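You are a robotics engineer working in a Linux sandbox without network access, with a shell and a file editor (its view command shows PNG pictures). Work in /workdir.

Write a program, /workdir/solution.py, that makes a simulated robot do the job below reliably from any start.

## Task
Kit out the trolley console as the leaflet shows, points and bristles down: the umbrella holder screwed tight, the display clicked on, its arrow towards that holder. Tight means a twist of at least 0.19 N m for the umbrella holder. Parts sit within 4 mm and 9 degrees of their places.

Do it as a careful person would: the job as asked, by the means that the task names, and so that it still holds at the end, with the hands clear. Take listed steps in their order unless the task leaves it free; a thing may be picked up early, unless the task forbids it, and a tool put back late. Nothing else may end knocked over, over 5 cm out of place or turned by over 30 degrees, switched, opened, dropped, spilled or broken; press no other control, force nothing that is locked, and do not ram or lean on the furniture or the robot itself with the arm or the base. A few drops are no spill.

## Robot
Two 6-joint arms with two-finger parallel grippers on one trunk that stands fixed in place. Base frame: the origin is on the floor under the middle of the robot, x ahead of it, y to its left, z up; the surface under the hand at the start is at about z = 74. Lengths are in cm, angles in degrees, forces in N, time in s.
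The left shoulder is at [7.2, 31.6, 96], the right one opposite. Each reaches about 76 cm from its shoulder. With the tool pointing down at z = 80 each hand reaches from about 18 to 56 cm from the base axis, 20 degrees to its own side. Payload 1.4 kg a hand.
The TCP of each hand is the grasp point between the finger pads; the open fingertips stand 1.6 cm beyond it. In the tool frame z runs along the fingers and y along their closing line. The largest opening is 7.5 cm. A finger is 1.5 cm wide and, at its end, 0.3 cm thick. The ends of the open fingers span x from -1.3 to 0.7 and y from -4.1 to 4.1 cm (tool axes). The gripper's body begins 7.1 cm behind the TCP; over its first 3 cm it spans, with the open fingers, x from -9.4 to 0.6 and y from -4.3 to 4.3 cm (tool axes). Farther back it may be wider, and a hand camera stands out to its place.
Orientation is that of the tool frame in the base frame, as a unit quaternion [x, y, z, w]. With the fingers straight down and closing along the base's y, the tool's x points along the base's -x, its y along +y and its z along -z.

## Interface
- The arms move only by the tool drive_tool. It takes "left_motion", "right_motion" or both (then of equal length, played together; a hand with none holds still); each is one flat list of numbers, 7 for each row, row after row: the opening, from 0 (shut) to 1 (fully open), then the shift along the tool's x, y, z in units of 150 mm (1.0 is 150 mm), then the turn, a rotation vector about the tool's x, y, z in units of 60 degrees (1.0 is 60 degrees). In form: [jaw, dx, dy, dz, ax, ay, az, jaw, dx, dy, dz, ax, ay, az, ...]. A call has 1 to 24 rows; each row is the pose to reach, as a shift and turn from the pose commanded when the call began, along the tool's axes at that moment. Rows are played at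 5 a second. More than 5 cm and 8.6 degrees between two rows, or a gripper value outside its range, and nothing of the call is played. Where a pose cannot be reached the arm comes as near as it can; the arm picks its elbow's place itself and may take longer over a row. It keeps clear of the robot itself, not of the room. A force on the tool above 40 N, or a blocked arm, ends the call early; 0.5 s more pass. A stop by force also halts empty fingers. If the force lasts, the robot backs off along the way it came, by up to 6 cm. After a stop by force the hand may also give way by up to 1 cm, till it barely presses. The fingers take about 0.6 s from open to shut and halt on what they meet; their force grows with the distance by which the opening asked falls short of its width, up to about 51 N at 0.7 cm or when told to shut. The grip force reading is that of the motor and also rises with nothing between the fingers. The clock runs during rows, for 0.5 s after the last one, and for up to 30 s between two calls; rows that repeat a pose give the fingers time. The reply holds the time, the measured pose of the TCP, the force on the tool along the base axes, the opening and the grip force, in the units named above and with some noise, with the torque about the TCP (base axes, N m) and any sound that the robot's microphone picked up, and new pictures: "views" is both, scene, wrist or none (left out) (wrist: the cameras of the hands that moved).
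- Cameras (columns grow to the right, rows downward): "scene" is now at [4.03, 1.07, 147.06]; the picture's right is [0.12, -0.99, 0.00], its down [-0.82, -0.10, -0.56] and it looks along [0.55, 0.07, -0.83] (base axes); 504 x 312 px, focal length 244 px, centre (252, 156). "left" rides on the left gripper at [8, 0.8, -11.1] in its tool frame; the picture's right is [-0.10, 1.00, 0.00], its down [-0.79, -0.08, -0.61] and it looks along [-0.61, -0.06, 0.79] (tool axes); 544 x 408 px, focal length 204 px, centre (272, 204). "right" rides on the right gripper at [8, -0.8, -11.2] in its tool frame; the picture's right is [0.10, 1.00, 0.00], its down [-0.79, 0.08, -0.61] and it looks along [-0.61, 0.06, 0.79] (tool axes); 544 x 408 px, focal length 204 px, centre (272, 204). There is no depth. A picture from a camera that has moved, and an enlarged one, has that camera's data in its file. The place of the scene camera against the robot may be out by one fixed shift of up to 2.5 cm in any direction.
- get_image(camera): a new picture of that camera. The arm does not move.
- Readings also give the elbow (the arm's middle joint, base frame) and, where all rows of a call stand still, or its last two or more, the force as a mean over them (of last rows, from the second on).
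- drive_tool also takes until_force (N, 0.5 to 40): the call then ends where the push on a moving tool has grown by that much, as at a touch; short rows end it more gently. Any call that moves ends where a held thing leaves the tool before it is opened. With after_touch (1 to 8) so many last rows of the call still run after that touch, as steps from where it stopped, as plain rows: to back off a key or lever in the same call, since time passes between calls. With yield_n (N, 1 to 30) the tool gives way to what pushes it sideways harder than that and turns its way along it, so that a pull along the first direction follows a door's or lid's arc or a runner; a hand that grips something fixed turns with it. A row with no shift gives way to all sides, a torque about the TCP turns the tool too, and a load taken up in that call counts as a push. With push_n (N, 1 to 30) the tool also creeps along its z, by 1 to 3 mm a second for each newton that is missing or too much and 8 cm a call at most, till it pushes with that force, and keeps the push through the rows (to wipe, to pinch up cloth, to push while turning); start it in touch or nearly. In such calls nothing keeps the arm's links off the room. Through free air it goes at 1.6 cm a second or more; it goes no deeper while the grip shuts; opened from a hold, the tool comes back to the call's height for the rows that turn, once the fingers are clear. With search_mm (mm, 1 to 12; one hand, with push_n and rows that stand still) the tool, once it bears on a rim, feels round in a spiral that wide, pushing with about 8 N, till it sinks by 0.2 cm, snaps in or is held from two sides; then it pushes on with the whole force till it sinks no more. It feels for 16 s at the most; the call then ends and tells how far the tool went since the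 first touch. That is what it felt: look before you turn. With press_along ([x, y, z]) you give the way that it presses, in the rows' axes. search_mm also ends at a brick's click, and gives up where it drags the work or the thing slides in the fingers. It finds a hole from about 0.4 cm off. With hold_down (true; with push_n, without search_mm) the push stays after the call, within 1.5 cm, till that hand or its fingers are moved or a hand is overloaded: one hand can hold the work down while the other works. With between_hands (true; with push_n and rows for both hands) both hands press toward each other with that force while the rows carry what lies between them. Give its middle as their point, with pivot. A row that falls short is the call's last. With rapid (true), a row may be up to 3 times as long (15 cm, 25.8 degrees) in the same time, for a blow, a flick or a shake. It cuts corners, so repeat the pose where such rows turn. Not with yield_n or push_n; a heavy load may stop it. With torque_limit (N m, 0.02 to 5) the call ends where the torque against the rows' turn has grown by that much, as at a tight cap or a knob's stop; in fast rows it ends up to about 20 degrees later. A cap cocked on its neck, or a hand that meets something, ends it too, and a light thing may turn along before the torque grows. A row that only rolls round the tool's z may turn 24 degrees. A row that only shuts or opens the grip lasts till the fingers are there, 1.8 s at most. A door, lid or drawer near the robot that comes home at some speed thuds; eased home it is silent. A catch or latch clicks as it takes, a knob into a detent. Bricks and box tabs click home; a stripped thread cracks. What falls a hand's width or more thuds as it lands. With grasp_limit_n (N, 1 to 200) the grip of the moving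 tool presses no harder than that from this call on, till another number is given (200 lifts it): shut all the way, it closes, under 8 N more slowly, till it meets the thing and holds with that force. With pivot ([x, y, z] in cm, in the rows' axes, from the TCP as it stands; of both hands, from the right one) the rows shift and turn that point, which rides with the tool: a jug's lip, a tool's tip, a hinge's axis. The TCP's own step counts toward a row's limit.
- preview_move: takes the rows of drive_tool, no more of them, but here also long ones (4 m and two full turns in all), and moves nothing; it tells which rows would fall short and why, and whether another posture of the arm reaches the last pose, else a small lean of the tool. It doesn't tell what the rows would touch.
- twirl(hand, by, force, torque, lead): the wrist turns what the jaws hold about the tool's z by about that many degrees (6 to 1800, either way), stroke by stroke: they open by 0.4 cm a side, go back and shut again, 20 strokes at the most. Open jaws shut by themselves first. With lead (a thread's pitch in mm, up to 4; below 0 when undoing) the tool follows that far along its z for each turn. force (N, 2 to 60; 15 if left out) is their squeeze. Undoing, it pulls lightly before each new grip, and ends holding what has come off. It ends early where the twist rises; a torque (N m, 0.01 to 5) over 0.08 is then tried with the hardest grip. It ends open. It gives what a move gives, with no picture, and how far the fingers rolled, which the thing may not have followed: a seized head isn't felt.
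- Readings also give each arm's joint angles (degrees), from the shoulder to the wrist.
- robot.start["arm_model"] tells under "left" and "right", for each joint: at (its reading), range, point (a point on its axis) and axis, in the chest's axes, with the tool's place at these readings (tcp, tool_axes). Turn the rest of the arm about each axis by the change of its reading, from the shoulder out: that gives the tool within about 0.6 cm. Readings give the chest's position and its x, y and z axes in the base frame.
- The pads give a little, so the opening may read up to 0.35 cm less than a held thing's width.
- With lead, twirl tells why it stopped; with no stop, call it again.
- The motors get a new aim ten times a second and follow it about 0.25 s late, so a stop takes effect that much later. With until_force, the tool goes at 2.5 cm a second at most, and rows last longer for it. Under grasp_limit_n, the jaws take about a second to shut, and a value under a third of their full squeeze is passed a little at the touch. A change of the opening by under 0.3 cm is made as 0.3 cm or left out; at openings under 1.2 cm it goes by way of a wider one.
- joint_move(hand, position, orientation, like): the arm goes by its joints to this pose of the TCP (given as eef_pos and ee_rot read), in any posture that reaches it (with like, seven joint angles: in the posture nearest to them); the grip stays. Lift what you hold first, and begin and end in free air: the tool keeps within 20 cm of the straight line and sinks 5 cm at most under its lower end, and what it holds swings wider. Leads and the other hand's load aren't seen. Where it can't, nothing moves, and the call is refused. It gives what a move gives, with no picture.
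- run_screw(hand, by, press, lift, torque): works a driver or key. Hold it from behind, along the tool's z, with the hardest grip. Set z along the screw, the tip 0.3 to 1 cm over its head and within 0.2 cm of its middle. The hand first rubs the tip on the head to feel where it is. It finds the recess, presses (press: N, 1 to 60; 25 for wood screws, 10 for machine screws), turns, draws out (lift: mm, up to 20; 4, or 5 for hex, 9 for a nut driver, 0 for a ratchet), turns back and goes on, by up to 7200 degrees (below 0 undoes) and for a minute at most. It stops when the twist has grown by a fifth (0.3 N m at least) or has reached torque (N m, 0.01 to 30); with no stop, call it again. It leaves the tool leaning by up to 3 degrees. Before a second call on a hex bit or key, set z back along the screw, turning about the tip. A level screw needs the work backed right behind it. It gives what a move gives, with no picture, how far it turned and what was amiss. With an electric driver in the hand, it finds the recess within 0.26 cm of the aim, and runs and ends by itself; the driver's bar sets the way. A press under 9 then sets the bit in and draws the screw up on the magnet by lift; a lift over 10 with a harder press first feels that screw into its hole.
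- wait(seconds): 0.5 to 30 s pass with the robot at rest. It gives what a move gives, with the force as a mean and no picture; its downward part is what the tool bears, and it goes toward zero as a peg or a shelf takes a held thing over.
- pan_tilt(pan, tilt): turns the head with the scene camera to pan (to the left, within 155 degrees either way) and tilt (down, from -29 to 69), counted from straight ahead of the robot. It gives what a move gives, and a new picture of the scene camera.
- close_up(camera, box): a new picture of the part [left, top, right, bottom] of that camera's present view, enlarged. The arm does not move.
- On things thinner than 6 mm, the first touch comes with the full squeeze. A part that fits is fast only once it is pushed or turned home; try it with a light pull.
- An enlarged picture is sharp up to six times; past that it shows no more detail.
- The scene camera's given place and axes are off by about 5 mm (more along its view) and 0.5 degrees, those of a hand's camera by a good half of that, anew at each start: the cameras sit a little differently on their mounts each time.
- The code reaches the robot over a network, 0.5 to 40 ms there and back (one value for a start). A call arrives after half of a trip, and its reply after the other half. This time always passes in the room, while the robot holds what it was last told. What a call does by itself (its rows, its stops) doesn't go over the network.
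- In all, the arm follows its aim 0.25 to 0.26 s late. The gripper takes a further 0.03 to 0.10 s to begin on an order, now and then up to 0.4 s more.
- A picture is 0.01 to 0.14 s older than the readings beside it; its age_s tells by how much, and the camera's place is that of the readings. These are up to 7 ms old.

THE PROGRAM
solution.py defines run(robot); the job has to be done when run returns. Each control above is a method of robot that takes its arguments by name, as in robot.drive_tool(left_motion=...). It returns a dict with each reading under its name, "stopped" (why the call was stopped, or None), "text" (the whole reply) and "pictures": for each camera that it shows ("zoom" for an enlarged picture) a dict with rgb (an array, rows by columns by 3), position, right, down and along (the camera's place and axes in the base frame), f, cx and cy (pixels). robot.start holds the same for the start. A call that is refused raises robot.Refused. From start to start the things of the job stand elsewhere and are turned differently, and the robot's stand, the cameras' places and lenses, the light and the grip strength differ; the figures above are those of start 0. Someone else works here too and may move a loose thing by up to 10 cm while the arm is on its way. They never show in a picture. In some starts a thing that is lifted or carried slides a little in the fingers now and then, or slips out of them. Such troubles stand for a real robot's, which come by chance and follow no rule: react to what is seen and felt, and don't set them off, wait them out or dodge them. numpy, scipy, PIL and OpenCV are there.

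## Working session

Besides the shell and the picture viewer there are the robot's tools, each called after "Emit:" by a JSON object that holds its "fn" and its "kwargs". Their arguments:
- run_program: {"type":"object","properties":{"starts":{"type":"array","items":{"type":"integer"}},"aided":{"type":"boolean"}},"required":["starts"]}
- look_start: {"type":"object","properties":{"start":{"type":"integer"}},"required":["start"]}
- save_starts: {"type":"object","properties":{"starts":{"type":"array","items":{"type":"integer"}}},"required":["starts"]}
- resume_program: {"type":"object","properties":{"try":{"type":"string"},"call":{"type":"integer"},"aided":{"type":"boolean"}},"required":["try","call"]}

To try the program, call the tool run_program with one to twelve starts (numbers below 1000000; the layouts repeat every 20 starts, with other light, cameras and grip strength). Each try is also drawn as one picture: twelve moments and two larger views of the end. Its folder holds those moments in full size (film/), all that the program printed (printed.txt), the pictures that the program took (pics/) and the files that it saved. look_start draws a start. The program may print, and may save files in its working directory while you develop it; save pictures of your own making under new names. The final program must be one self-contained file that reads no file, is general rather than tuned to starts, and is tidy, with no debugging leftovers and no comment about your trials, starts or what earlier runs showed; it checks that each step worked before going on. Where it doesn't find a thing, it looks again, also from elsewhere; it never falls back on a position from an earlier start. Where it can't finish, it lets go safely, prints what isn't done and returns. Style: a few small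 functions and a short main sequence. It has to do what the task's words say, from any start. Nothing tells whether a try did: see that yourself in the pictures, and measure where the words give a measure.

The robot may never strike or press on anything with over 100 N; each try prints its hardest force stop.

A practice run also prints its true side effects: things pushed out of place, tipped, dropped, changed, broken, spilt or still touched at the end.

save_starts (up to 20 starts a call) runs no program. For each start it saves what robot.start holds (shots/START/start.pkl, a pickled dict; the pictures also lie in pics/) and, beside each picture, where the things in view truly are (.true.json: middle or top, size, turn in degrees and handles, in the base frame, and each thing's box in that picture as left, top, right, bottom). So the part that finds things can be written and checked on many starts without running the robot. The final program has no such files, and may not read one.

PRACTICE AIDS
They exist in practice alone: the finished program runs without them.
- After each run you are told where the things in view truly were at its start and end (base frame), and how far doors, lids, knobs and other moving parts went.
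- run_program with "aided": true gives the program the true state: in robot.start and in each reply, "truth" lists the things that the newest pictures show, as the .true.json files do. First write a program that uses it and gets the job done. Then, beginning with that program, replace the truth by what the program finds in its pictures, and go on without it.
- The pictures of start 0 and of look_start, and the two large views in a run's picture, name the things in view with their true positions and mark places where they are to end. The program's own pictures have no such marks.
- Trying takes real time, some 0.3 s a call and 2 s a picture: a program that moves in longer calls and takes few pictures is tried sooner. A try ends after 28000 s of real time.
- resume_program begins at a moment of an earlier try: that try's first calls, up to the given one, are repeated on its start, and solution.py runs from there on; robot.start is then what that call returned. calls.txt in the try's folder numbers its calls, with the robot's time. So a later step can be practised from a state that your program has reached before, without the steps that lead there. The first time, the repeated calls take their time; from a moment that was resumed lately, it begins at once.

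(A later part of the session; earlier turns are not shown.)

Emit:
{"fn": "run_program", "kwargs": {"starts": [141,143,135,131,132,134,136,137,127,128,129,130], "aided": true}}

```text
start 141: the program ran to its end; ended at 1090 s after 850 calls; force stops 0; side effects: none; picture: runs/043_start141/film.png
truly, at the start (base frame, cm): trolley console middle [59.0, 2.0, 76.4], turned -156.0 degrees; match ball middle [61.3, 26.7, 78.0], turned 177.0 degrees; match ball middle [61.9, 39.1, 78.0], turned -133.0 degrees; match ball middle [61.6, 32.9, 78.0], turned -83.0 degrees; long tee middle [45.1, 40.2, 77.9], turned -93.0 degrees; long tee middle [44.5, 27.0, 77.9], turned -93.0 degrees; short tee middle [49.6, 40.0, 77.1], turned -93.0 degrees; marker pen middle [49.0, 26.8, 79.2], turned -93.0 degrees; marker chip middle [55.0, 37.7, 76.4], turned -93.0 degrees; pitch fork middle [45.6, -22.3, 78.2], turned -88.0 degrees; groove cleaner middle [45.7, -27.3, 78.9], turned -88.0 degrees; laser finder middle [57.2, -23.1, 81.5], turned -88.0 degrees; score card middle [64.6, -30.5, 79.9], turned -88.0 degrees; distance display middle [47.0, -33.2, 77.2], turned -88.0 degrees; umbrella holder middle [54.3, -32.9, 81.1], turned -88.0 degrees; gear block middle [54.5, -27.4, 75.2], turned -88.0 degrees
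truly, at the end (base frame, cm): trolley console middle [43.0, -3.2, 76.4], turned -94.0 degrees; match ball middle [38.4, 7.4, 78.1], turned -124.0 degrees; match ball middle [43.8, 7.0, 78.1], turned -119.0 degrees; match ball middle [49.0, 6.6, 78.1], turned 152.0 degrees; long tee middle [36.6, 0.0, 78.3], turned 24.0 degrees; long tee middle [36.4, -2.7, 78.3], turned 24.0 degrees; long tee middle [36.2, -5.6, 78.3], turned -125.0 degrees; long tee middle [36.8, 2.8, 78.3], turned 24.0 degrees; short tee middle [35.8, -11.1, 77.5], turned -79.0 degrees; short tee middle [36.0, -8.4, 77.5], turned -125.0 degrees; score pencil middle [44.6, 2.2, 79.3], turned 25.0 degrees; marker pen middle [48.4, 1.9, 79.6], turned -80.0 degrees; marker chip middle [40.3, 1.0, 78.0], turned -95.0 degrees; marker chip middle [39.9, -5.0, 78.0], turned -94.0 degrees; pitch fork middle [36.1, -13.9, 78.6], turned 84.0 degrees; groove cleaner middle [39.6, -10.2, 79.4], turned -121.0 degrees

start 143: the program ran to its end; ended at 1121 s after 909 calls; force stops 1, the hardest at 44 N; side effects: none; picture: runs/043_start143/film.png
truly, at the start (base frame, cm): trolley console middle [64.1, -7.3, 76.4], turned -162.0 degrees; match ball middle [61.0, 12.2, 78.0], turned 172.0 degrees; match ball middle [62.7, 24.5, 78.0], turned -138.0 degrees; match ball middle [61.9, 18.3, 78.0], turned -88.0 degrees; long tee middle [46.1, 27.1, 77.9], turned -98.0 degrees; long tee middle [44.9, 18.4, 77.9], turned -98.0 degrees; long tee middle [44.3, 14.0, 77.9], turned -98.0 degrees; long tee middle [49.9, 22.1, 77.9], turned -98.0 degrees; short tee middle [45.5, 22.7, 77.1], turned -98.0 degrees; short tee middle [50.5, 26.5, 77.1], turned -98.0 degrees; score pencil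 middle [49.3, 17.9, 78.9], turned -98.0 degrees; marker pen middle [48.8, 13.4, 79.2], turned -98.0 degrees; marker chip middle [54.5, 14.8, 76.4], turned -98.0 degrees; marker chip middle [55.7, 23.7, 76.4], turned -98.0 degrees; pitch fork middle [47.4, -31.9, 78.2], turned -81.0 degrees; groove cleaner middle [48.1, -36.9, 78.9], turned -81.0 degrees
truly, at the end (base frame, cm): trolley console middle [46.6, -4.2, 76.4], turned -94.0 degrees; match ball middle [42.1, 6.4, 78.1], turned -154.0 degrees; match ball middle [47.3, 6.0, 78.1], turned -89.0 degrees; match ball middle [52.7, 5.6, 78.1], turned -130.0 degrees; long tee middle [40.2, -0.9, 78.3], turned 11.0 degrees; long tee middle [39.9, -3.7, 78.3], turned -139.0 degrees; long tee middle [39.8, -6.6, 78.3], turned -138.0 degrees; long tee middle [40.3, 1.8, 78.3], turned 12.0 degrees; short tee middle [39.4, -12.2, 77.5], turned -94.0 degrees; short tee middle [39.6, -9.3, 77.5], turned 71.0 degrees; score pencil middle [48.0, 1.3, 79.2], turned -50.0 degrees; marker pen middle [52.0, 1.0, 79.6], turned -79.0 degrees; marker chip middle [43.9, 0.0, 78.0], turned -95.0 degrees; marker chip middle [43.4, -6.2, 78.0], turned 86.0 degrees; pitch fork middle [39.7, -14.9, 78.6], turned 84.0 degrees; groove cleaner middle [43.2, -11.1, 79.4], turned -55.0 degrees

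start 135: the program ran to its end; ended at 1116 s after 887 calls; force stops 0; side effects: none; picture: runs/043_start135/film.png
truly, at the start (base frame, cm): trolley console middle [65.5, -4.0, 76.4], turned -20.0 degrees; match ball middle [63.9, 21.6, 78.0], turned -176.0 degrees; match ball middle [63.0, 33.9, 78.0], turned -126.0 degrees; match ball middle [63.5, 27.8, 78.0], turned -76.0 degrees; long tee middle [46.3, 33.2, 77.9], turned -86.0 degrees; long tee middle [46.8, 24.4, 77.9], turned -86.0 degrees; long tee middle [51.0, 29.1, 77.9], turned -86.0 degrees; short tee middle [46.6, 28.8, 77.1], turned -86.0 degrees; short tee middle [50.7, 33.5, 77.1], turned -86.0 degrees; marker pen middle [51.6, 20.3, 79.2], turned -86.0 degrees; marker chip middle [56.4, 31.9, 76.4], turned -86.0 degrees; groove cleaner middle [53.1, -31.0, 78.9], turned -89.0 degrees; laser finder middle [64.7, -27.1, 81.5], turned -89.0 degrees; score card middle [71.9, -34.8, 79.9], turned -89.0 degrees; distance display middle [54.2, -37.0, 77.2], turned -89.0 degrees; umbrella holder middle [61.5, -36.9, 81.1], turned -89.0 degrees
truly, at the end (base frame, cm): trolley console middle [46.9, -4.2, 76.4], turned -95.0 degrees; match ball middle [42.5, 6.4, 78.1], turned 175.0 degrees; match ball middle [47.6, 5.8, 78.1], turned -150.0 degrees; match ball middle [53.3, 5.5, 78.1], turned -173.0 degrees; long tee middle [40.5, -0.9, 78.3], turned -50.0 degrees; long tee middle [40.3, -3.8, 78.3], turned -51.0 degrees; long tee middle [40.0, -6.5, 78.3], turned 160.0 degrees; long tee middle [40.7, 1.9, 78.3], turned -51.0 degrees; short tee middle [39.6, -12.1, 77.5], turned -79.0 degrees; short tee middle [39.8, -9.4, 77.5], turned -94.0 degrees; score pencil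 middle [48.6, 1.3, 79.3], turned 159.0 degrees; marker pen middle [52.3, 0.8, 79.6], turned -154.0 degrees; marker chip middle [44.3, -0.1, 78.0], turned -95.0 degrees; marker chip middle [43.7, -6.0, 78.0], turned -95.0 degrees; pitch fork middle [40.0, -14.9, 78.6], turned 85.0 degrees; groove cleaner middle [43.5, -11.2, 79.4], turned 61.0 degrees

start 131: the program ran to its end; ended at 1123 s after 906 calls; force stops 0; side effects: none; picture: runs/043_start131/film.png
truly, at the start (base frame, cm): trolley console middle [54.4, 10.5, 76.4], turned 52.0 degrees; match ball middle [60.9, 34.0, 78.0], turned -175.0 degrees; match ball middle [59.7, 46.4, 78.0], turned -125.0 degrees; match ball middle [60.3, 40.2, 78.0], turned -75.0 degrees; long tee middle [42.9, 45.2, 77.9], turned -85.0 degrees; long tee middle [43.8, 36.5, 77.9], turned -85.0 degrees; long tee middle [44.2, 32.1, 77.9], turned -85.0 degrees; long tee middle [47.8, 41.3, 77.9], turned -85.0 degrees; short tee middle [43.4, 40.9, 77.1], turned -85.0 degrees; short tee middle [47.4, 45.7, 77.1], turned -85.0 degrees; score pencil middle [48.2, 37.0, 78.9], turned -85.0 degrees; marker pen middle [48.6, 32.5, 79.2], turned -85.0 degrees; marker chip middle [53.9, 35.2, 76.4], turned -85.0 degrees; marker chip middle [53.1, 44.1, 76.4], turned -85.0 degrees; pitch fork middle [54.9, -16.2, 78.2], turned -86.0 degrees; groove cleaner middle [55.2, -21.2, 78.9], turned -86.0 degrees
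truly, at the end (base frame, cm): trolley console middle [41.9, -3.0, 76.4], turned -95.0 degrees; match ball middle [37.5, 7.6, 78.1], turned 145.0 degrees; match ball middle [42.8, 7.1, 78.1], turned -165.0 degrees; match ball middle [48.3, 6.8, 78.1], turned 157.0 degrees; long tee middle [35.6, 0.4, 78.3], turned -81.0 degrees; long tee middle [35.3, -2.6, 78.3], turned -82.0 degrees; long tee middle [35.1, -5.3, 78.3], turned 146.0 degrees; long tee middle [35.8, 3.0, 78.3], turned -81.0 degrees; short tee middle [34.6, -10.9, 77.5], turned -80.0 degrees; short tee middle [34.8, -8.1, 77.5], turned -125.0 degrees; score pencil middle [43.7, 2.4, 79.3], turned -80.0 degrees; marker pen middle [47.4, 2.1, 79.6], turned -170.0 degrees; marker chip middle [39.3, 1.2, 78.0], turned -95.0 degrees; marker chip middle [38.8, -4.8, 78.0], turned -95.0 degrees; pitch fork middle [34.9, -13.6, 78.6], turned -95.0 degrees; groove cleaner middle [38.5, -9.9, 79.4], turned 51.0 degrees

start 132: the program ran to its end; ended at 1135 s after 882 calls; force stops 0; side effects: none; picture: runs/043_start132/film.png
truly, at the start (base frame, cm): trolley console middle [52.1, -15.9, 76.4], turned -150.0 degrees; match ball middle [63.8, 15.6, 78.0], turned -152.0 degrees; match ball middle [57.9, 26.5, 78.0], turned -102.0 degrees; match ball middle [60.8, 21.1, 78.0], turned -52.0 degrees; long tee middle [42.9, 18.9, 77.9], turned -62.0 degrees; long tee middle [47.1, 11.1, 77.9], turned -62.0 degrees; long tee middle [49.2, 7.3, 77.9], turned -62.0 degrees; long tee middle [49.0, 17.2, 77.9], turned -62.0 degrees; short tee middle [45.0, 15.0, 77.1], turned -62.0 degrees; short tee middle [46.9, 21.0, 77.1], turned -62.0 degrees; score pencil middle [51.0,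 13.3, 78.9], turned -62.0 degrees; marker pen middle [53.2, 9.4, 79.2], turned -62.0 degrees; marker chip middle [57.0, 13.9, 76.4], turned -62.0 degrees; marker chip middle [52.7, 21.9, 76.4], turned -62.0 degrees; pitch fork middle [49.3, -37.9, 78.2], turned -86.0 degrees; groove cleaner middle [49.6, -42.9, 78.9], turned -86.0 degrees
truly, at the end (base frame, cm): trolley console middle [43.3, -12.3, 76.4], turned -93.0 degrees; match ball middle [38.5, -1.9, 78.1], turned -169.0 degrees; match ball middle [44.0, -2.1, 78.1], turned 152.0 degrees; match ball middle [49.5, -2.5, 78.1], turned -112.0 degrees; long tee middle [37.0, -9.2, 78.3], turned 159.0 degrees; long tee middle [36.8, -12.1, 78.3], turned 159.0 degrees; long tee middle [36.5, -14.8, 78.3], turned 158.0 degrees; long tee middle [37.1, -6.5, 78.3], turned -51.0 degrees; short tee middle [36.3, -20.5, 77.5], turned -169.0 degrees; short tee middle [36.4, -17.7, 77.5], turned -139.0 degrees; score pencil middle [44.9, -6.8, 79.3], turned 161.0 degrees; marker pen middle [48.7, -7.2, 79.6], turned -139.0 degrees; marker chip middle [40.5, -8.3, 78.0], turned -94.0 degrees; marker chip middle [40.3, -14.2, 78.0], turned -93.0 degrees; pitch fork middle [36.7, -23.2, 78.6], turned -94.0 degrees; groove cleaner middle [40.1, -19.4, 79.4], turned -66.0 degrees

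start 134: the program ran to its end; ended at 1141 s after 873 calls; force stops 0; side effects: none; picture: runs/043_start134/film.png
truly, at the start (base frame, cm): trolley console middle [49.6, -18.5, 76.4], turned -169.0 degrees; match ball middle [56.7, 4.8, 78.0], turned 154.0 degrees; match ball middle [62.1, 15.9, 78.0], turned -156.0 degrees; match ball middle [59.4, 10.4, 78.0], turned -106.0 degrees; long tee middle [47.1, 23.6, 77.9], turned -116.0 degrees; long tee middle [43.3, 15.6, 77.9], turned -116.0 degrees; long tee middle [41.4, 11.7, 77.9], turned -116.0 degrees; long tee middle [49.3, 17.7, 77.9], turned -116.0 degrees; short tee middle [45.2, 19.6, 77.1], turned -116.0 degrees; score pencil middle [47.3, 13.8, 78.9], turned -116.0 degrees; marker pen middle [45.5, 9.7, 79.2], turned -116.0 degrees; marker chip middle [51.4, 9.3, 76.4], turned -116.0 degrees; marker chip middle [55.2, 17.4, 76.4], turned -116.0 degrees; pitch fork middle [36.3, -38.0, 78.2], turned -94.0 degrees; groove cleaner middle [35.9, -42.9, 78.9], turned -94.0 degrees; laser finder middle [47.7, -40.1, 81.5], turned -94.0 degrees
truly, at the end (base frame, cm): trolley console middle [39.8, -9.5, 76.4], turned -101.0 degrees; match ball middle [36.5, 1.6, 78.1], turned -178.0 degrees; match ball middle [41.8, 0.6, 78.1], turned -141.0 degrees; match ball middle [47.3, -0.5, 78.1], turned 165.0 degrees; long tee middle [33.9, -5.5, 78.3], turned 34.0 degrees; long tee middle [33.4, -8.2, 78.3], turned 34.0 degrees; long tee middle [32.8, -11.0, 78.3], turned -116.0 degrees; long tee middle [34.5, -2.7, 78.3], turned 34.0 degrees; short tee middle [31.7, -16.5, 77.5], turned -101.0 degrees; short tee middle [32.2, -13.8, 77.5], turned 49.0 degrees; score pencil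 middle [42.1, -4.4, 79.3], turned -116.0 degrees; marker pen middle [45.8, -5.1, 79.6], turned -57.0 degrees; marker chip middle [37.7, -5.0, 78.0], turned -102.0 degrees; marker chip middle [36.4, -11.1, 78.0], turned 78.0 degrees; pitch fork middle [31.8, -19.3, 78.6], turned 77.0 degrees; groove cleaner middle [35.6, -16.0, 79.4], turned 35.0 degrees

start 136: the program ran to its end; ended at 1053 s after 858 calls; force stops 0; side effects: none; picture: runs/043_start136/film.png
truly, at the start (base frame, cm): trolley console middle [50.7, 3.9, 76.4], turned 89.0 degrees; match ball middle [62.0, 38.5, 78.0], turned -146.0 degrees; match ball middle [55.1, 48.8, 78.0], turned -96.0 degrees; match ball middle [58.5, 43.6, 78.0], turned -46.0 degrees; long tee middle [40.9, 39.8, 77.9], turned -56.0 degrees; long tee middle [45.8, 32.5, 77.9], turned -56.0 degrees; long tee middle [48.2, 28.8, 77.9], turned -56.0 degrees; long tee middle [47.1, 38.7, 77.9], turned -56.0 degrees; short tee middle [43.3, 36.2, 77.1], turned -56.0 degrees; short tee middle [44.6, 42.3, 77.1], turned -56.0 degrees; score pencil middle [49.4, 35.0, 78.9], turned -56.0 degrees; marker pen middle [51.9, 31.3, 79.2], turned -56.0 degrees; marker chip middle [55.3, 36.2, 76.4], turned -56.0 degrees; marker chip middle [50.3, 43.7, 76.4], turned -56.0 degrees; pitch fork middle [46.7, -16.8, 78.2], turned -96.0 degrees; groove cleaner middle [46.0, -21.8, 78.9], turned -96.0 degrees
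truly, at the end (base frame, cm): trolley console middle [40.8, 3.3, 76.4], turned -102.0 degrees; match ball middle [37.6, 14.5, 78.1], turned -146.0 degrees; match ball middle [42.9, 13.3, 78.1], turned -127.0 degrees; match ball middle [48.2, 12.2, 78.1], turned -124.0 degrees; long tee middle [34.9, 7.4, 78.3], turned -42.0 degrees; long tee middle [34.3, 4.6, 78.3], turned -42.0 degrees; long tee middle [33.7, 1.8, 78.3], turned -42.0 degrees; long tee middle [35.5, 10.0, 78.3], turned -42.0 degrees; short tee middle [32.6, -3.7, 77.5], turned -177.0 degrees; short tee middle [33.2, -0.9, 77.5], turned -132.0 degrees; score pencil middle [43.1, 8.5, 79.3], turned -42.0 degrees; marker pen middle [46.8, 7.7, 79.6], turned -147.0 degrees; marker chip middle [38.6, 7.8, 78.0], turned -103.0 degrees; marker chip middle [37.4, 1.9, 78.0], turned -102.0 degrees; pitch fork middle [32.7, -6.4, 78.6], turned -103.0 degrees; groove cleaner middle [36.5, -3.1, 79.4], turned -115.0 degrees

start 137: the program ran to its end; ended at 1031 s after 822 calls; force stops 0; side effects: none; picture: runs/043_start137/film.png
truly, at the start (base frame, cm): trolley console middle [49.5, 0.1, 76.4], turned 0.0 degrees; match ball middle [47.6, 16.5, 78.0], turned -179.0 degrees; match ball middle [47.4, 28.9, 78.0], turned -129.0 degrees; match ball middle [47.5, 22.7, 78.0], turned -79.0 degrees; long tee middle [30.6, 29.1, 77.9], turned -89.0 degrees; long tee middle [30.8, 20.3, 77.9], turned -89.0 degrees; long tee middle [30.9, 15.9, 77.9], turned -89.0 degrees; long tee middle [35.2, 24.7, 77.9], turned -89.0 degrees; short tee middle [30.7, 24.7, 77.1], turned -89.0 degrees; short tee middle [35.1, 29.1, 77.1], turned -89.0 degrees; score pencil middle [35.2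, 20.4, 78.9], turned -89.0 degrees; marker pen middle [35.4, 15.9, 79.2], turned -89.0 degrees; marker chip middle [40.8, 18.2, 76.4], turned -89.0 degrees; marker chip middle [40.7, 27.2, 76.4], turned -89.0 degrees; pitch fork middle [36.5, -26.5, 78.2], turned -111.0 degrees; groove cleaner middle [34.6, -31.2, 78.9], turned -111.0 degrees
truly, at the end (base frame, cm): trolley console middle [41.0, -3.8, 76.4], turned -97.0 degrees; match ball middle [36.8, 6.9, 78.1], turned -172.0 degrees; match ball middle [42.2, 6.3, 78.1], turned -122.0 degrees; match ball middle [47.5, 5.7, 78.1], turned -41.0 degrees; long tee middle [34.7, -0.4, 78.3], turned 39.0 degrees; long tee middle [34.5, -3.1, 78.3], turned 39.0 degrees; long tee middle [34.2, -6.0, 78.3], turned -111.0 degrees; long tee middle [35.1, 2.4, 78.3], turned 39.0 degrees; short tee middle [33.5, -11.5, 77.5], turned -81.0 degrees; short tee middle [33.8, -8.7, 77.5], turned -127.0 degrees; score pencil middle [42.9, 1.6, 79.3], turned 38.0 degrees; marker pen middle [46.6, 1.2, 79.6], turned -172.0 degrees; marker chip middle [38.5, 0.5, 78.0], turned -98.0 degrees; marker chip middle [37.9, -5.5, 78.0], turned -97.0 degrees; pitch fork middle [33.7, -14.2, 78.6], turned -97.0 degrees; groove cleaner middle [37.4, -10.6, 79.4], turned -112.0 degrees

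start 127: the program ran to its end; ended at 1106 s after 891 calls; force stops 0; side effects: none; picture: runs/043_start127/film.png
truly, at the start (base frame, cm): trolley console middle [60.7, -6.4, 76.4], turned 104.0 degrees; match ball middle [56.9, 17.0, 78.0], turned 180.0 degrees; match ball middle [57.0, 29.4, 78.0], turned -130.0 degrees; match ball middle [57.0, 23.2, 78.0], turned -80.0 degrees; long tee middle [40.2, 29.8, 77.9], turned -90.0 degrees; long tee middle [40.2, 21.0, 77.9], turned -90.0 degrees; long tee middle [40.1, 16.6, 77.9], turned -90.0 degrees; short tee middle [40.2, 25.4, 77.1], turned -90.0 degrees; score pencil middle [44.6, 21.1, 78.9], turned -90.0 degrees; marker pen middle [44.6, 16.6, 79.2], turned -90.0 degrees; marker chip middle [50.2, 18.8, 76.4], turned -90.0 degrees; marker chip middle [50.2, 27.8, 76.4], turned -90.0 degrees; pitch fork middle [54.0, -29.7, 78.2], turned -115.0 degrees; groove cleaner middle [51.8, -34.2, 78.9], turned -115.0 degrees; laser finder middle [63.9, -35.7, 81.5], turned -115.0 degrees; score card middle [67.1, -45.7, 79.9], turned -115.0 degrees
truly, at the end (base frame, cm): trolley console middle [43.1, -2.5, 76.4], turned -95.0 degrees; match ball middle [38.6, 8.0, 78.1], turned 145.0 degrees; match ball middle [43.9, 7.6, 78.1], turned -180.0 degrees; match ball middle [49.3, 7.1, 78.1], turned 173.0 degrees; long tee middle [36.8, 0.8, 78.3], turned -65.0 degrees; long tee middle [36.4, -2.0, 78.3], turned -64.0 degrees; long tee middle [36.2, -4.9, 78.3], turned 146.0 degrees; long tee middle [37.0, 3.5, 78.3], turned -65.0 degrees; short tee middle [35.8, -10.4, 77.5], turned -169.0 degrees; short tee middle [36.0, -7.7, 77.5], turned -125.0 degrees; score pencil middle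 [44.7, 2.8, 79.3], turned -66.0 degrees; marker pen middle [48.5, 2.6, 79.6], turned -170.0 degrees; marker chip middle [40.5, 1.7, 78.0], turned -95.0 degrees; marker chip middle [40.0, -4.3, 78.0], turned -94.0 degrees; pitch fork middle [36.3, -13.2, 78.6], turned -94.0 degrees; groove cleaner middle [39.7, -9.5, 79.4], turned -89.0 degrees

start 128: the program ran to its end; ended at 1075 s after 834 calls; force stops 0; side effects: none; picture: runs/043_start128/film.png
truly, at the start (base frame, cm): trolley console middle [52.7, 2.4, 76.4], turned -87.0 degrees; match ball middle [55.5, 25.3, 78.0], turned 179.0 degrees; match ball middle [55.7, 37.7, 78.0], turned -131.0 degrees; match ball middle [55.6, 31.5, 78.0], turned -81.0 degrees; long tee middle [38.9, 38.4, 77.9], turned -91.0 degrees; long tee middle [38.8, 29.6, 77.9], turned -91.0 degrees; long tee middle [38.7, 25.2, 77.9], turned -91.0 degrees; long tee middle [43.3, 33.9, 77.9], turned -91.0 degrees; short tee middle [38.8, 34.0, 77.1], turned -91.0 degrees; short tee middle [43.4, 38.3, 77.1], turned -91.0 degrees; score pencil middle [43.2, 29.6, 78.9], turned -91.0 degrees; marker pen middle [43.2, 25.1, 79.2], turned -91.0 degrees; marker chip middle [48.7, 27.2, 76.4], turned -91.0 degrees; marker chip middle [48.9, 36.2, 76.4], turned -91.0 degrees; pitch fork middle [35.1, -25.7, 78.2], turned -67.0 degrees; groove cleaner middle [37.0, -30.3, 78.9], turned -67.0 degrees
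truly, at the end (base frame, cm): trolley console middle [41.0, -0.7, 76.4], turned -94.0 degrees; match ball middle [36.3, 9.7, 78.1], turned 86.0 degrees; match ball middle [41.7, 9.5, 78.1], turned 136.0 degrees; match ball middle [47.2, 9.0, 78.1], turned -174.0 degrees; long tee middle [34.5, 2.5, 78.3], turned 55.0 degrees; long tee middle [34.5, -0.4, 78.3], turned 56.0 degrees; long tee middle [34.3, -3.2, 78.3], turned -94.0 degrees; long tee middle [34.7, 5.1, 78.3], turned 56.0 degrees; short tee middle [33.9, -8.8, 77.5], turned 101.0 degrees; short tee middle [34.1, -6.0, 77.5], turned -124.0 degrees; score pencil middle [42.6, 4.8, 79.3], turned 56.0 degrees; marker pen middle [46.4, 4.4, 79.6], turned -124.0 degrees; marker chip middle [38.3, 3.4, 78.0], turned -94.0 degrees; marker chip middle [37.9, -2.6, 78.0], turned -93.0 degrees; pitch fork middle [34.2, -11.6, 78.6], turned 86.0 degrees; groove cleaner middle [37.7, -7.8, 79.4], turned -94.0 degrees

start 129: the program ran to its end; ended at 1173 s after 910 calls; force stops 0; side effects: none; picture: runs/043_start129/film.png
truly, at the start (base frame, cm): trolley console middle [60.2, -2.2, 76.4], turned 90.0 degrees; match ball middle [59.5, 19.7, 78.0], turned 151.0 degrees; match ball middle [65.6, 30.5, 78.0], turned -159.0 degrees; match ball middle [62.6, 25.1, 78.0], turned -109.0 degrees; long tee middle [51.2, 39.1, 77.9], turned -119.0 degrees; long tee middle [46.8, 31.4, 77.9], turned -119.0 degrees; long tee middle [44.7, 27.6, 77.9], turned -119.0 degrees; long tee middle [52.9, 33.1, 77.9], turned -119.0 degrees; short tee middle [49.0, 35.3, 77.1], turned -119.0 degrees; short tee middle [55.1, 36.9, 77.1], turned -119.0 degrees; score pencil middle [50.7, 29.3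, 78.9], turned -119.0 degrees; marker pen middle [48.6, 25.4, 79.2], turned -119.0 degrees; marker chip middle [58.9, 32.4, 76.4], turned -119.0 degrees; pitch fork middle [40.2, -30.1, 78.2], turned -73.0 degrees; groove cleaner middle [41.6, -34.9, 78.9], turned -73.0 degrees; laser finder middle [51.6, -28.0, 81.5], turned -73.0 degrees
truly, at the end (base frame, cm): trolley console middle [43.9, -4.0, 76.4], turned -94.0 degrees; match ball middle [39.1, 6.4, 78.1], turned 178.0 degrees; match ball middle [44.5, 6.0, 78.1], turned -134.0 degrees; match ball middle [50.0, 5.7, 78.1], turned 114.0 degrees; long tee middle [37.5, -0.9, 78.3], turned -18.0 degrees; long tee middle [37.3, -3.6, 78.3], turned -16.0 degrees; long tee middle [37.2, -6.5, 78.3], turned -168.0 degrees; long tee middle [37.7, 1.9, 78.3], turned -18.0 degrees; short tee middle [36.7, -12.1, 77.5], turned 101.0 degrees; short tee middle [36.9, -9.3, 77.5], turned -124.0 degrees; score pencil middle [45.3, 1.3, 79.2], turned -19.0 degrees; marker pen middle [49.2, 1.1, 79.6], turned -124.0 degrees; marker chip middle [41.1, -0.1, 78.0], turned 86.0 degrees; marker chip middle [40.7, -6.1, 78.0], turned 86.0 degrees; pitch fork middle [37.2, -14.8, 78.6], turned 84.0 degrees; groove cleaner middle [40.6, -11.1, 79.4], turned 31.0 degrees

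start 130: the program ran to its end; ended at 1095 s after 862 calls; force stops 0; side effects: none; picture: runs/043_start130/film.png
truly, at the start (base frame, cm): trolley console middle [58.0, -0.3, 76.4], turned 158.0 degrees; match ball middle [63.8, 26.2, 78.0], turned -160.0 degrees; match ball middle [59.7, 37.8, 78.0], turned -110.0 degrees; match ball middle [61.8, 32.0, 78.0], turned -60.0 degrees; long tee middle [43.7, 32.6, 77.9], turned -70.0 degrees; long tee middle [46.7, 24.3, 77.9], turned -70.0 degrees; long tee middle [48.1, 20.1, 77.9], turned -70.0 degrees; long tee middle [49.4, 29.9, 77.9], turned -70.0 degrees; short tee middle [45.2, 28.4, 77.1], turned -70.0 degrees; short tee middle [48.0, 34.1, 77.1], turned -70.0 degrees; score pencil middle [50.8, 25.9, 78.9], turned -70.0 degrees; marker pen middle [52.4, 21.7, 79.2], turned -70.0 degrees; marker chip middle [53.8, 34.0, 76.4], turned -70.0 degrees; pitch fork middle [51.4, -28.2, 78.2], turned -80.0 degrees; groove cleaner middle [52.2, -33.1, 78.9], turned -80.0 degrees; score card middle [71.4, -33.7, 79.9], turned -80.0 degrees
truly, at the end (base frame, cm): trolley console middle [43.4, -3.6, 76.4], turned -95.0 degrees; match ball middle [38.8, 7.0, 78.1], turned -155.0 degrees; match ball middle [44.3, 6.6, 78.1], turned -60.0 degrees; match ball middle [49.6, 6.0, 78.1], turned -132.0 degrees; long tee middle [37.0, -0.3, 78.3], turned 41.0 degrees; long tee middle [36.8, -3.2, 78.3], turned 41.0 degrees; long tee middle [36.7, -5.8, 78.3], turned -110.0 degrees; long tee middle [37.2, 2.4, 78.3], turned 41.0 degrees; short tee middle [36.1, -11.5, 77.5], turned -80.0 degrees; short tee middle [36.4, -8.7, 77.5], turned 70.0 degrees; score pencil middle [45.0,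 1.8, 79.3], turned 40.0 degrees; marker pen middle [48.9, 1.5, 79.6], turned -65.0 degrees; marker chip middle [40.8, 0.6, 78.0], turned -95.0 degrees; marker chip middle [40.3, -5.4, 78.0], turned -95.0 degrees; pitch fork middle [36.4, -14.2, 78.6], turned 84.0 degrees; groove cleaner middle [40.0, -10.5, 79.4], turned -130.0 degrees
```

```bash
cd /workdir && N=12 ./sm 043; grep -H "^tow" runs/043*/printed.txt | cut -c6-
```

```text
## 043_start127 pecks 1 1 1 1 1 2 1 1 1 1 1 1 1 2 1 1 1 1 1 1snap 2slid real 1597
long tee 4 [349] VERDICT ? ? 1 1 1 ? 0 1 1 2 2 1 2 ? 1 1 1 1 1
## 043_start128 pecks 2 1 1 1 1 1 1 1 1 2 1 1 1 2 1 1 1 1 1 1snap 0slid real 1419
long tee 4 [339] VERDICT ? ? 2 1 1 ? ? 1 1 1 1 1 1 1 1 1 1 1 1
## 043_start129 pecks 1 1 1 1 1 4 1 1 1 1 1 1 1 1 1 1 1 1 1 1snap 4slid real 1669
long tee 4 [357] VERDICT ? ? 1 2 2 ? ? 1 2 1 1 1 0 1 1 1 1 0 0
## 043_start130 pecks 1 1 1 1 1 1 1 1 1 1 1 1 1 1 1 1 1 1 1 1snap 0slid real 1536
long tee 4 [345] VERDICT ? ? 1 1 1 ? ? 1 1 2 2 1 1 0 1 2 0 1 1
## 043_start131 pecks 1 1 1 1 1 3 1 1 1 1 1 1 1 1 1 1 1 1 1 1snap 1slid real 1624
long tee 4 [356] VERDICT ? ? 2 1 1 ? ? 1 1 2 2 1 0 0 0 0 1 1 1
## 043_start132 pecks 2 1 1 1 1 1 1 1 1 2 1 1 1 1 1 1 1 1 1 1snap 1slid real 1652
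long tee 4 [350] VERDICT ? ? 2 1 1 ? 0 1 1 2 0 1 1 ? 1 0 1 1 1
## 043_start134 pecks 1 1 1 1 1 1 1 1 1 1 1 1 1 2 1 1 1 1 1 1snap 1slid real 1627
score pencil c [163] Trouble: the score pencil does not sit right
long tee 4 [349] VERDICT ? ? 2 1 1 ? 1 0 1 0 2 1 1 ? 0 1 1 1 1
## 043_start135 pecks 1 1 1 1 1 1 1 1 1 1 1 1 1 1 1 1 1 1 1 1snap 0slid real 1551
long tee 4 [350] VERDICT ? ? 1 2 1 ? ? 1 1 1 1 1 1 0 1 1 1 1 1
## 043_start136 pecks 1 1 1 1 1 1 1 1 1 1 1 1 1 1 1 1 1 1 1 1snap 2slid real 1509
long tee 4 [341] VERDICT ? ? 0 0 1 ? ? 1 1 1 2 1 1 0 0 0 0 1 0
## 043_start137 pecks 1 1 1 1 1 1 1 1 1 1 1 1 1 1 1 1 1 1 1 1snap 1slid real 1324
long tee 4 [335] VERDICT ? ? 1 1 1 ? ? 1 1 2 2 1 1 0 0 1 1 1 0
## 043_start141 pecks 1 1 1 1 1 2 1 1 1 1 1 1 1 1 1 1 1 1 1 1snap 0slid real 1479
long tee 4 [343] VERDICT ? ? 2 0 0 ? ? 0 1 2 2 1 1 1 0 0 1 0 0
## 043_start143 pecks 1 1 1 1 1 5 1 1 1 1 1 1 1 1 1 1 1 1 1 1snap 4slid real 1595
score card cal [113] TEXT 323 stopped in row 7 (right hand): the force on the tool passed its limit at 44 N (the readings are from after the stop); 
score card cal [114] Trouble: the fingers do not get round the score card
long tee 4 [365] VERDICT ? ? 0 0 2 ? ? 1 2 1 2 1 1 0 1 0 2 1 1
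043_start127/printed.txt:tow [-10   6   0] 26.85 2.00 1.25
043_start128/printed.txt:tow [0 0 0] -822.00 2.00 7.17
043_start129/printed.txt:tow [-6  4  0] 26.53 1.53 -2.43
043_start130/printed.txt:tow [-18   4   0] 22.25 1.69 -2.55
043_start131/printed.txt:tow [-20 -10   0] 14.76 0.99 -3.46
043_start132/printed.txt:tow [-12   2   0] 27.33 2.00 0.98
043_start134/printed.txt:tow [0 0 0] -822.00 2.00 9.45
043_start135/printed.txt:tow [-16   2   0] 9.19 1.97 -4.87
043_start136/printed.txt:tow [-10   0   0] 28.11 1.39 3.85
043_start137/printed.txt:tow [0 0 0] -822.00 2.00 4.25
043_start141/printed.txt:tow [-12  -2   0] 15.57 1.28 -3.76
043_start143/printed.txt:tow [-10   8   0] 23.53 2.00 -3.62
```

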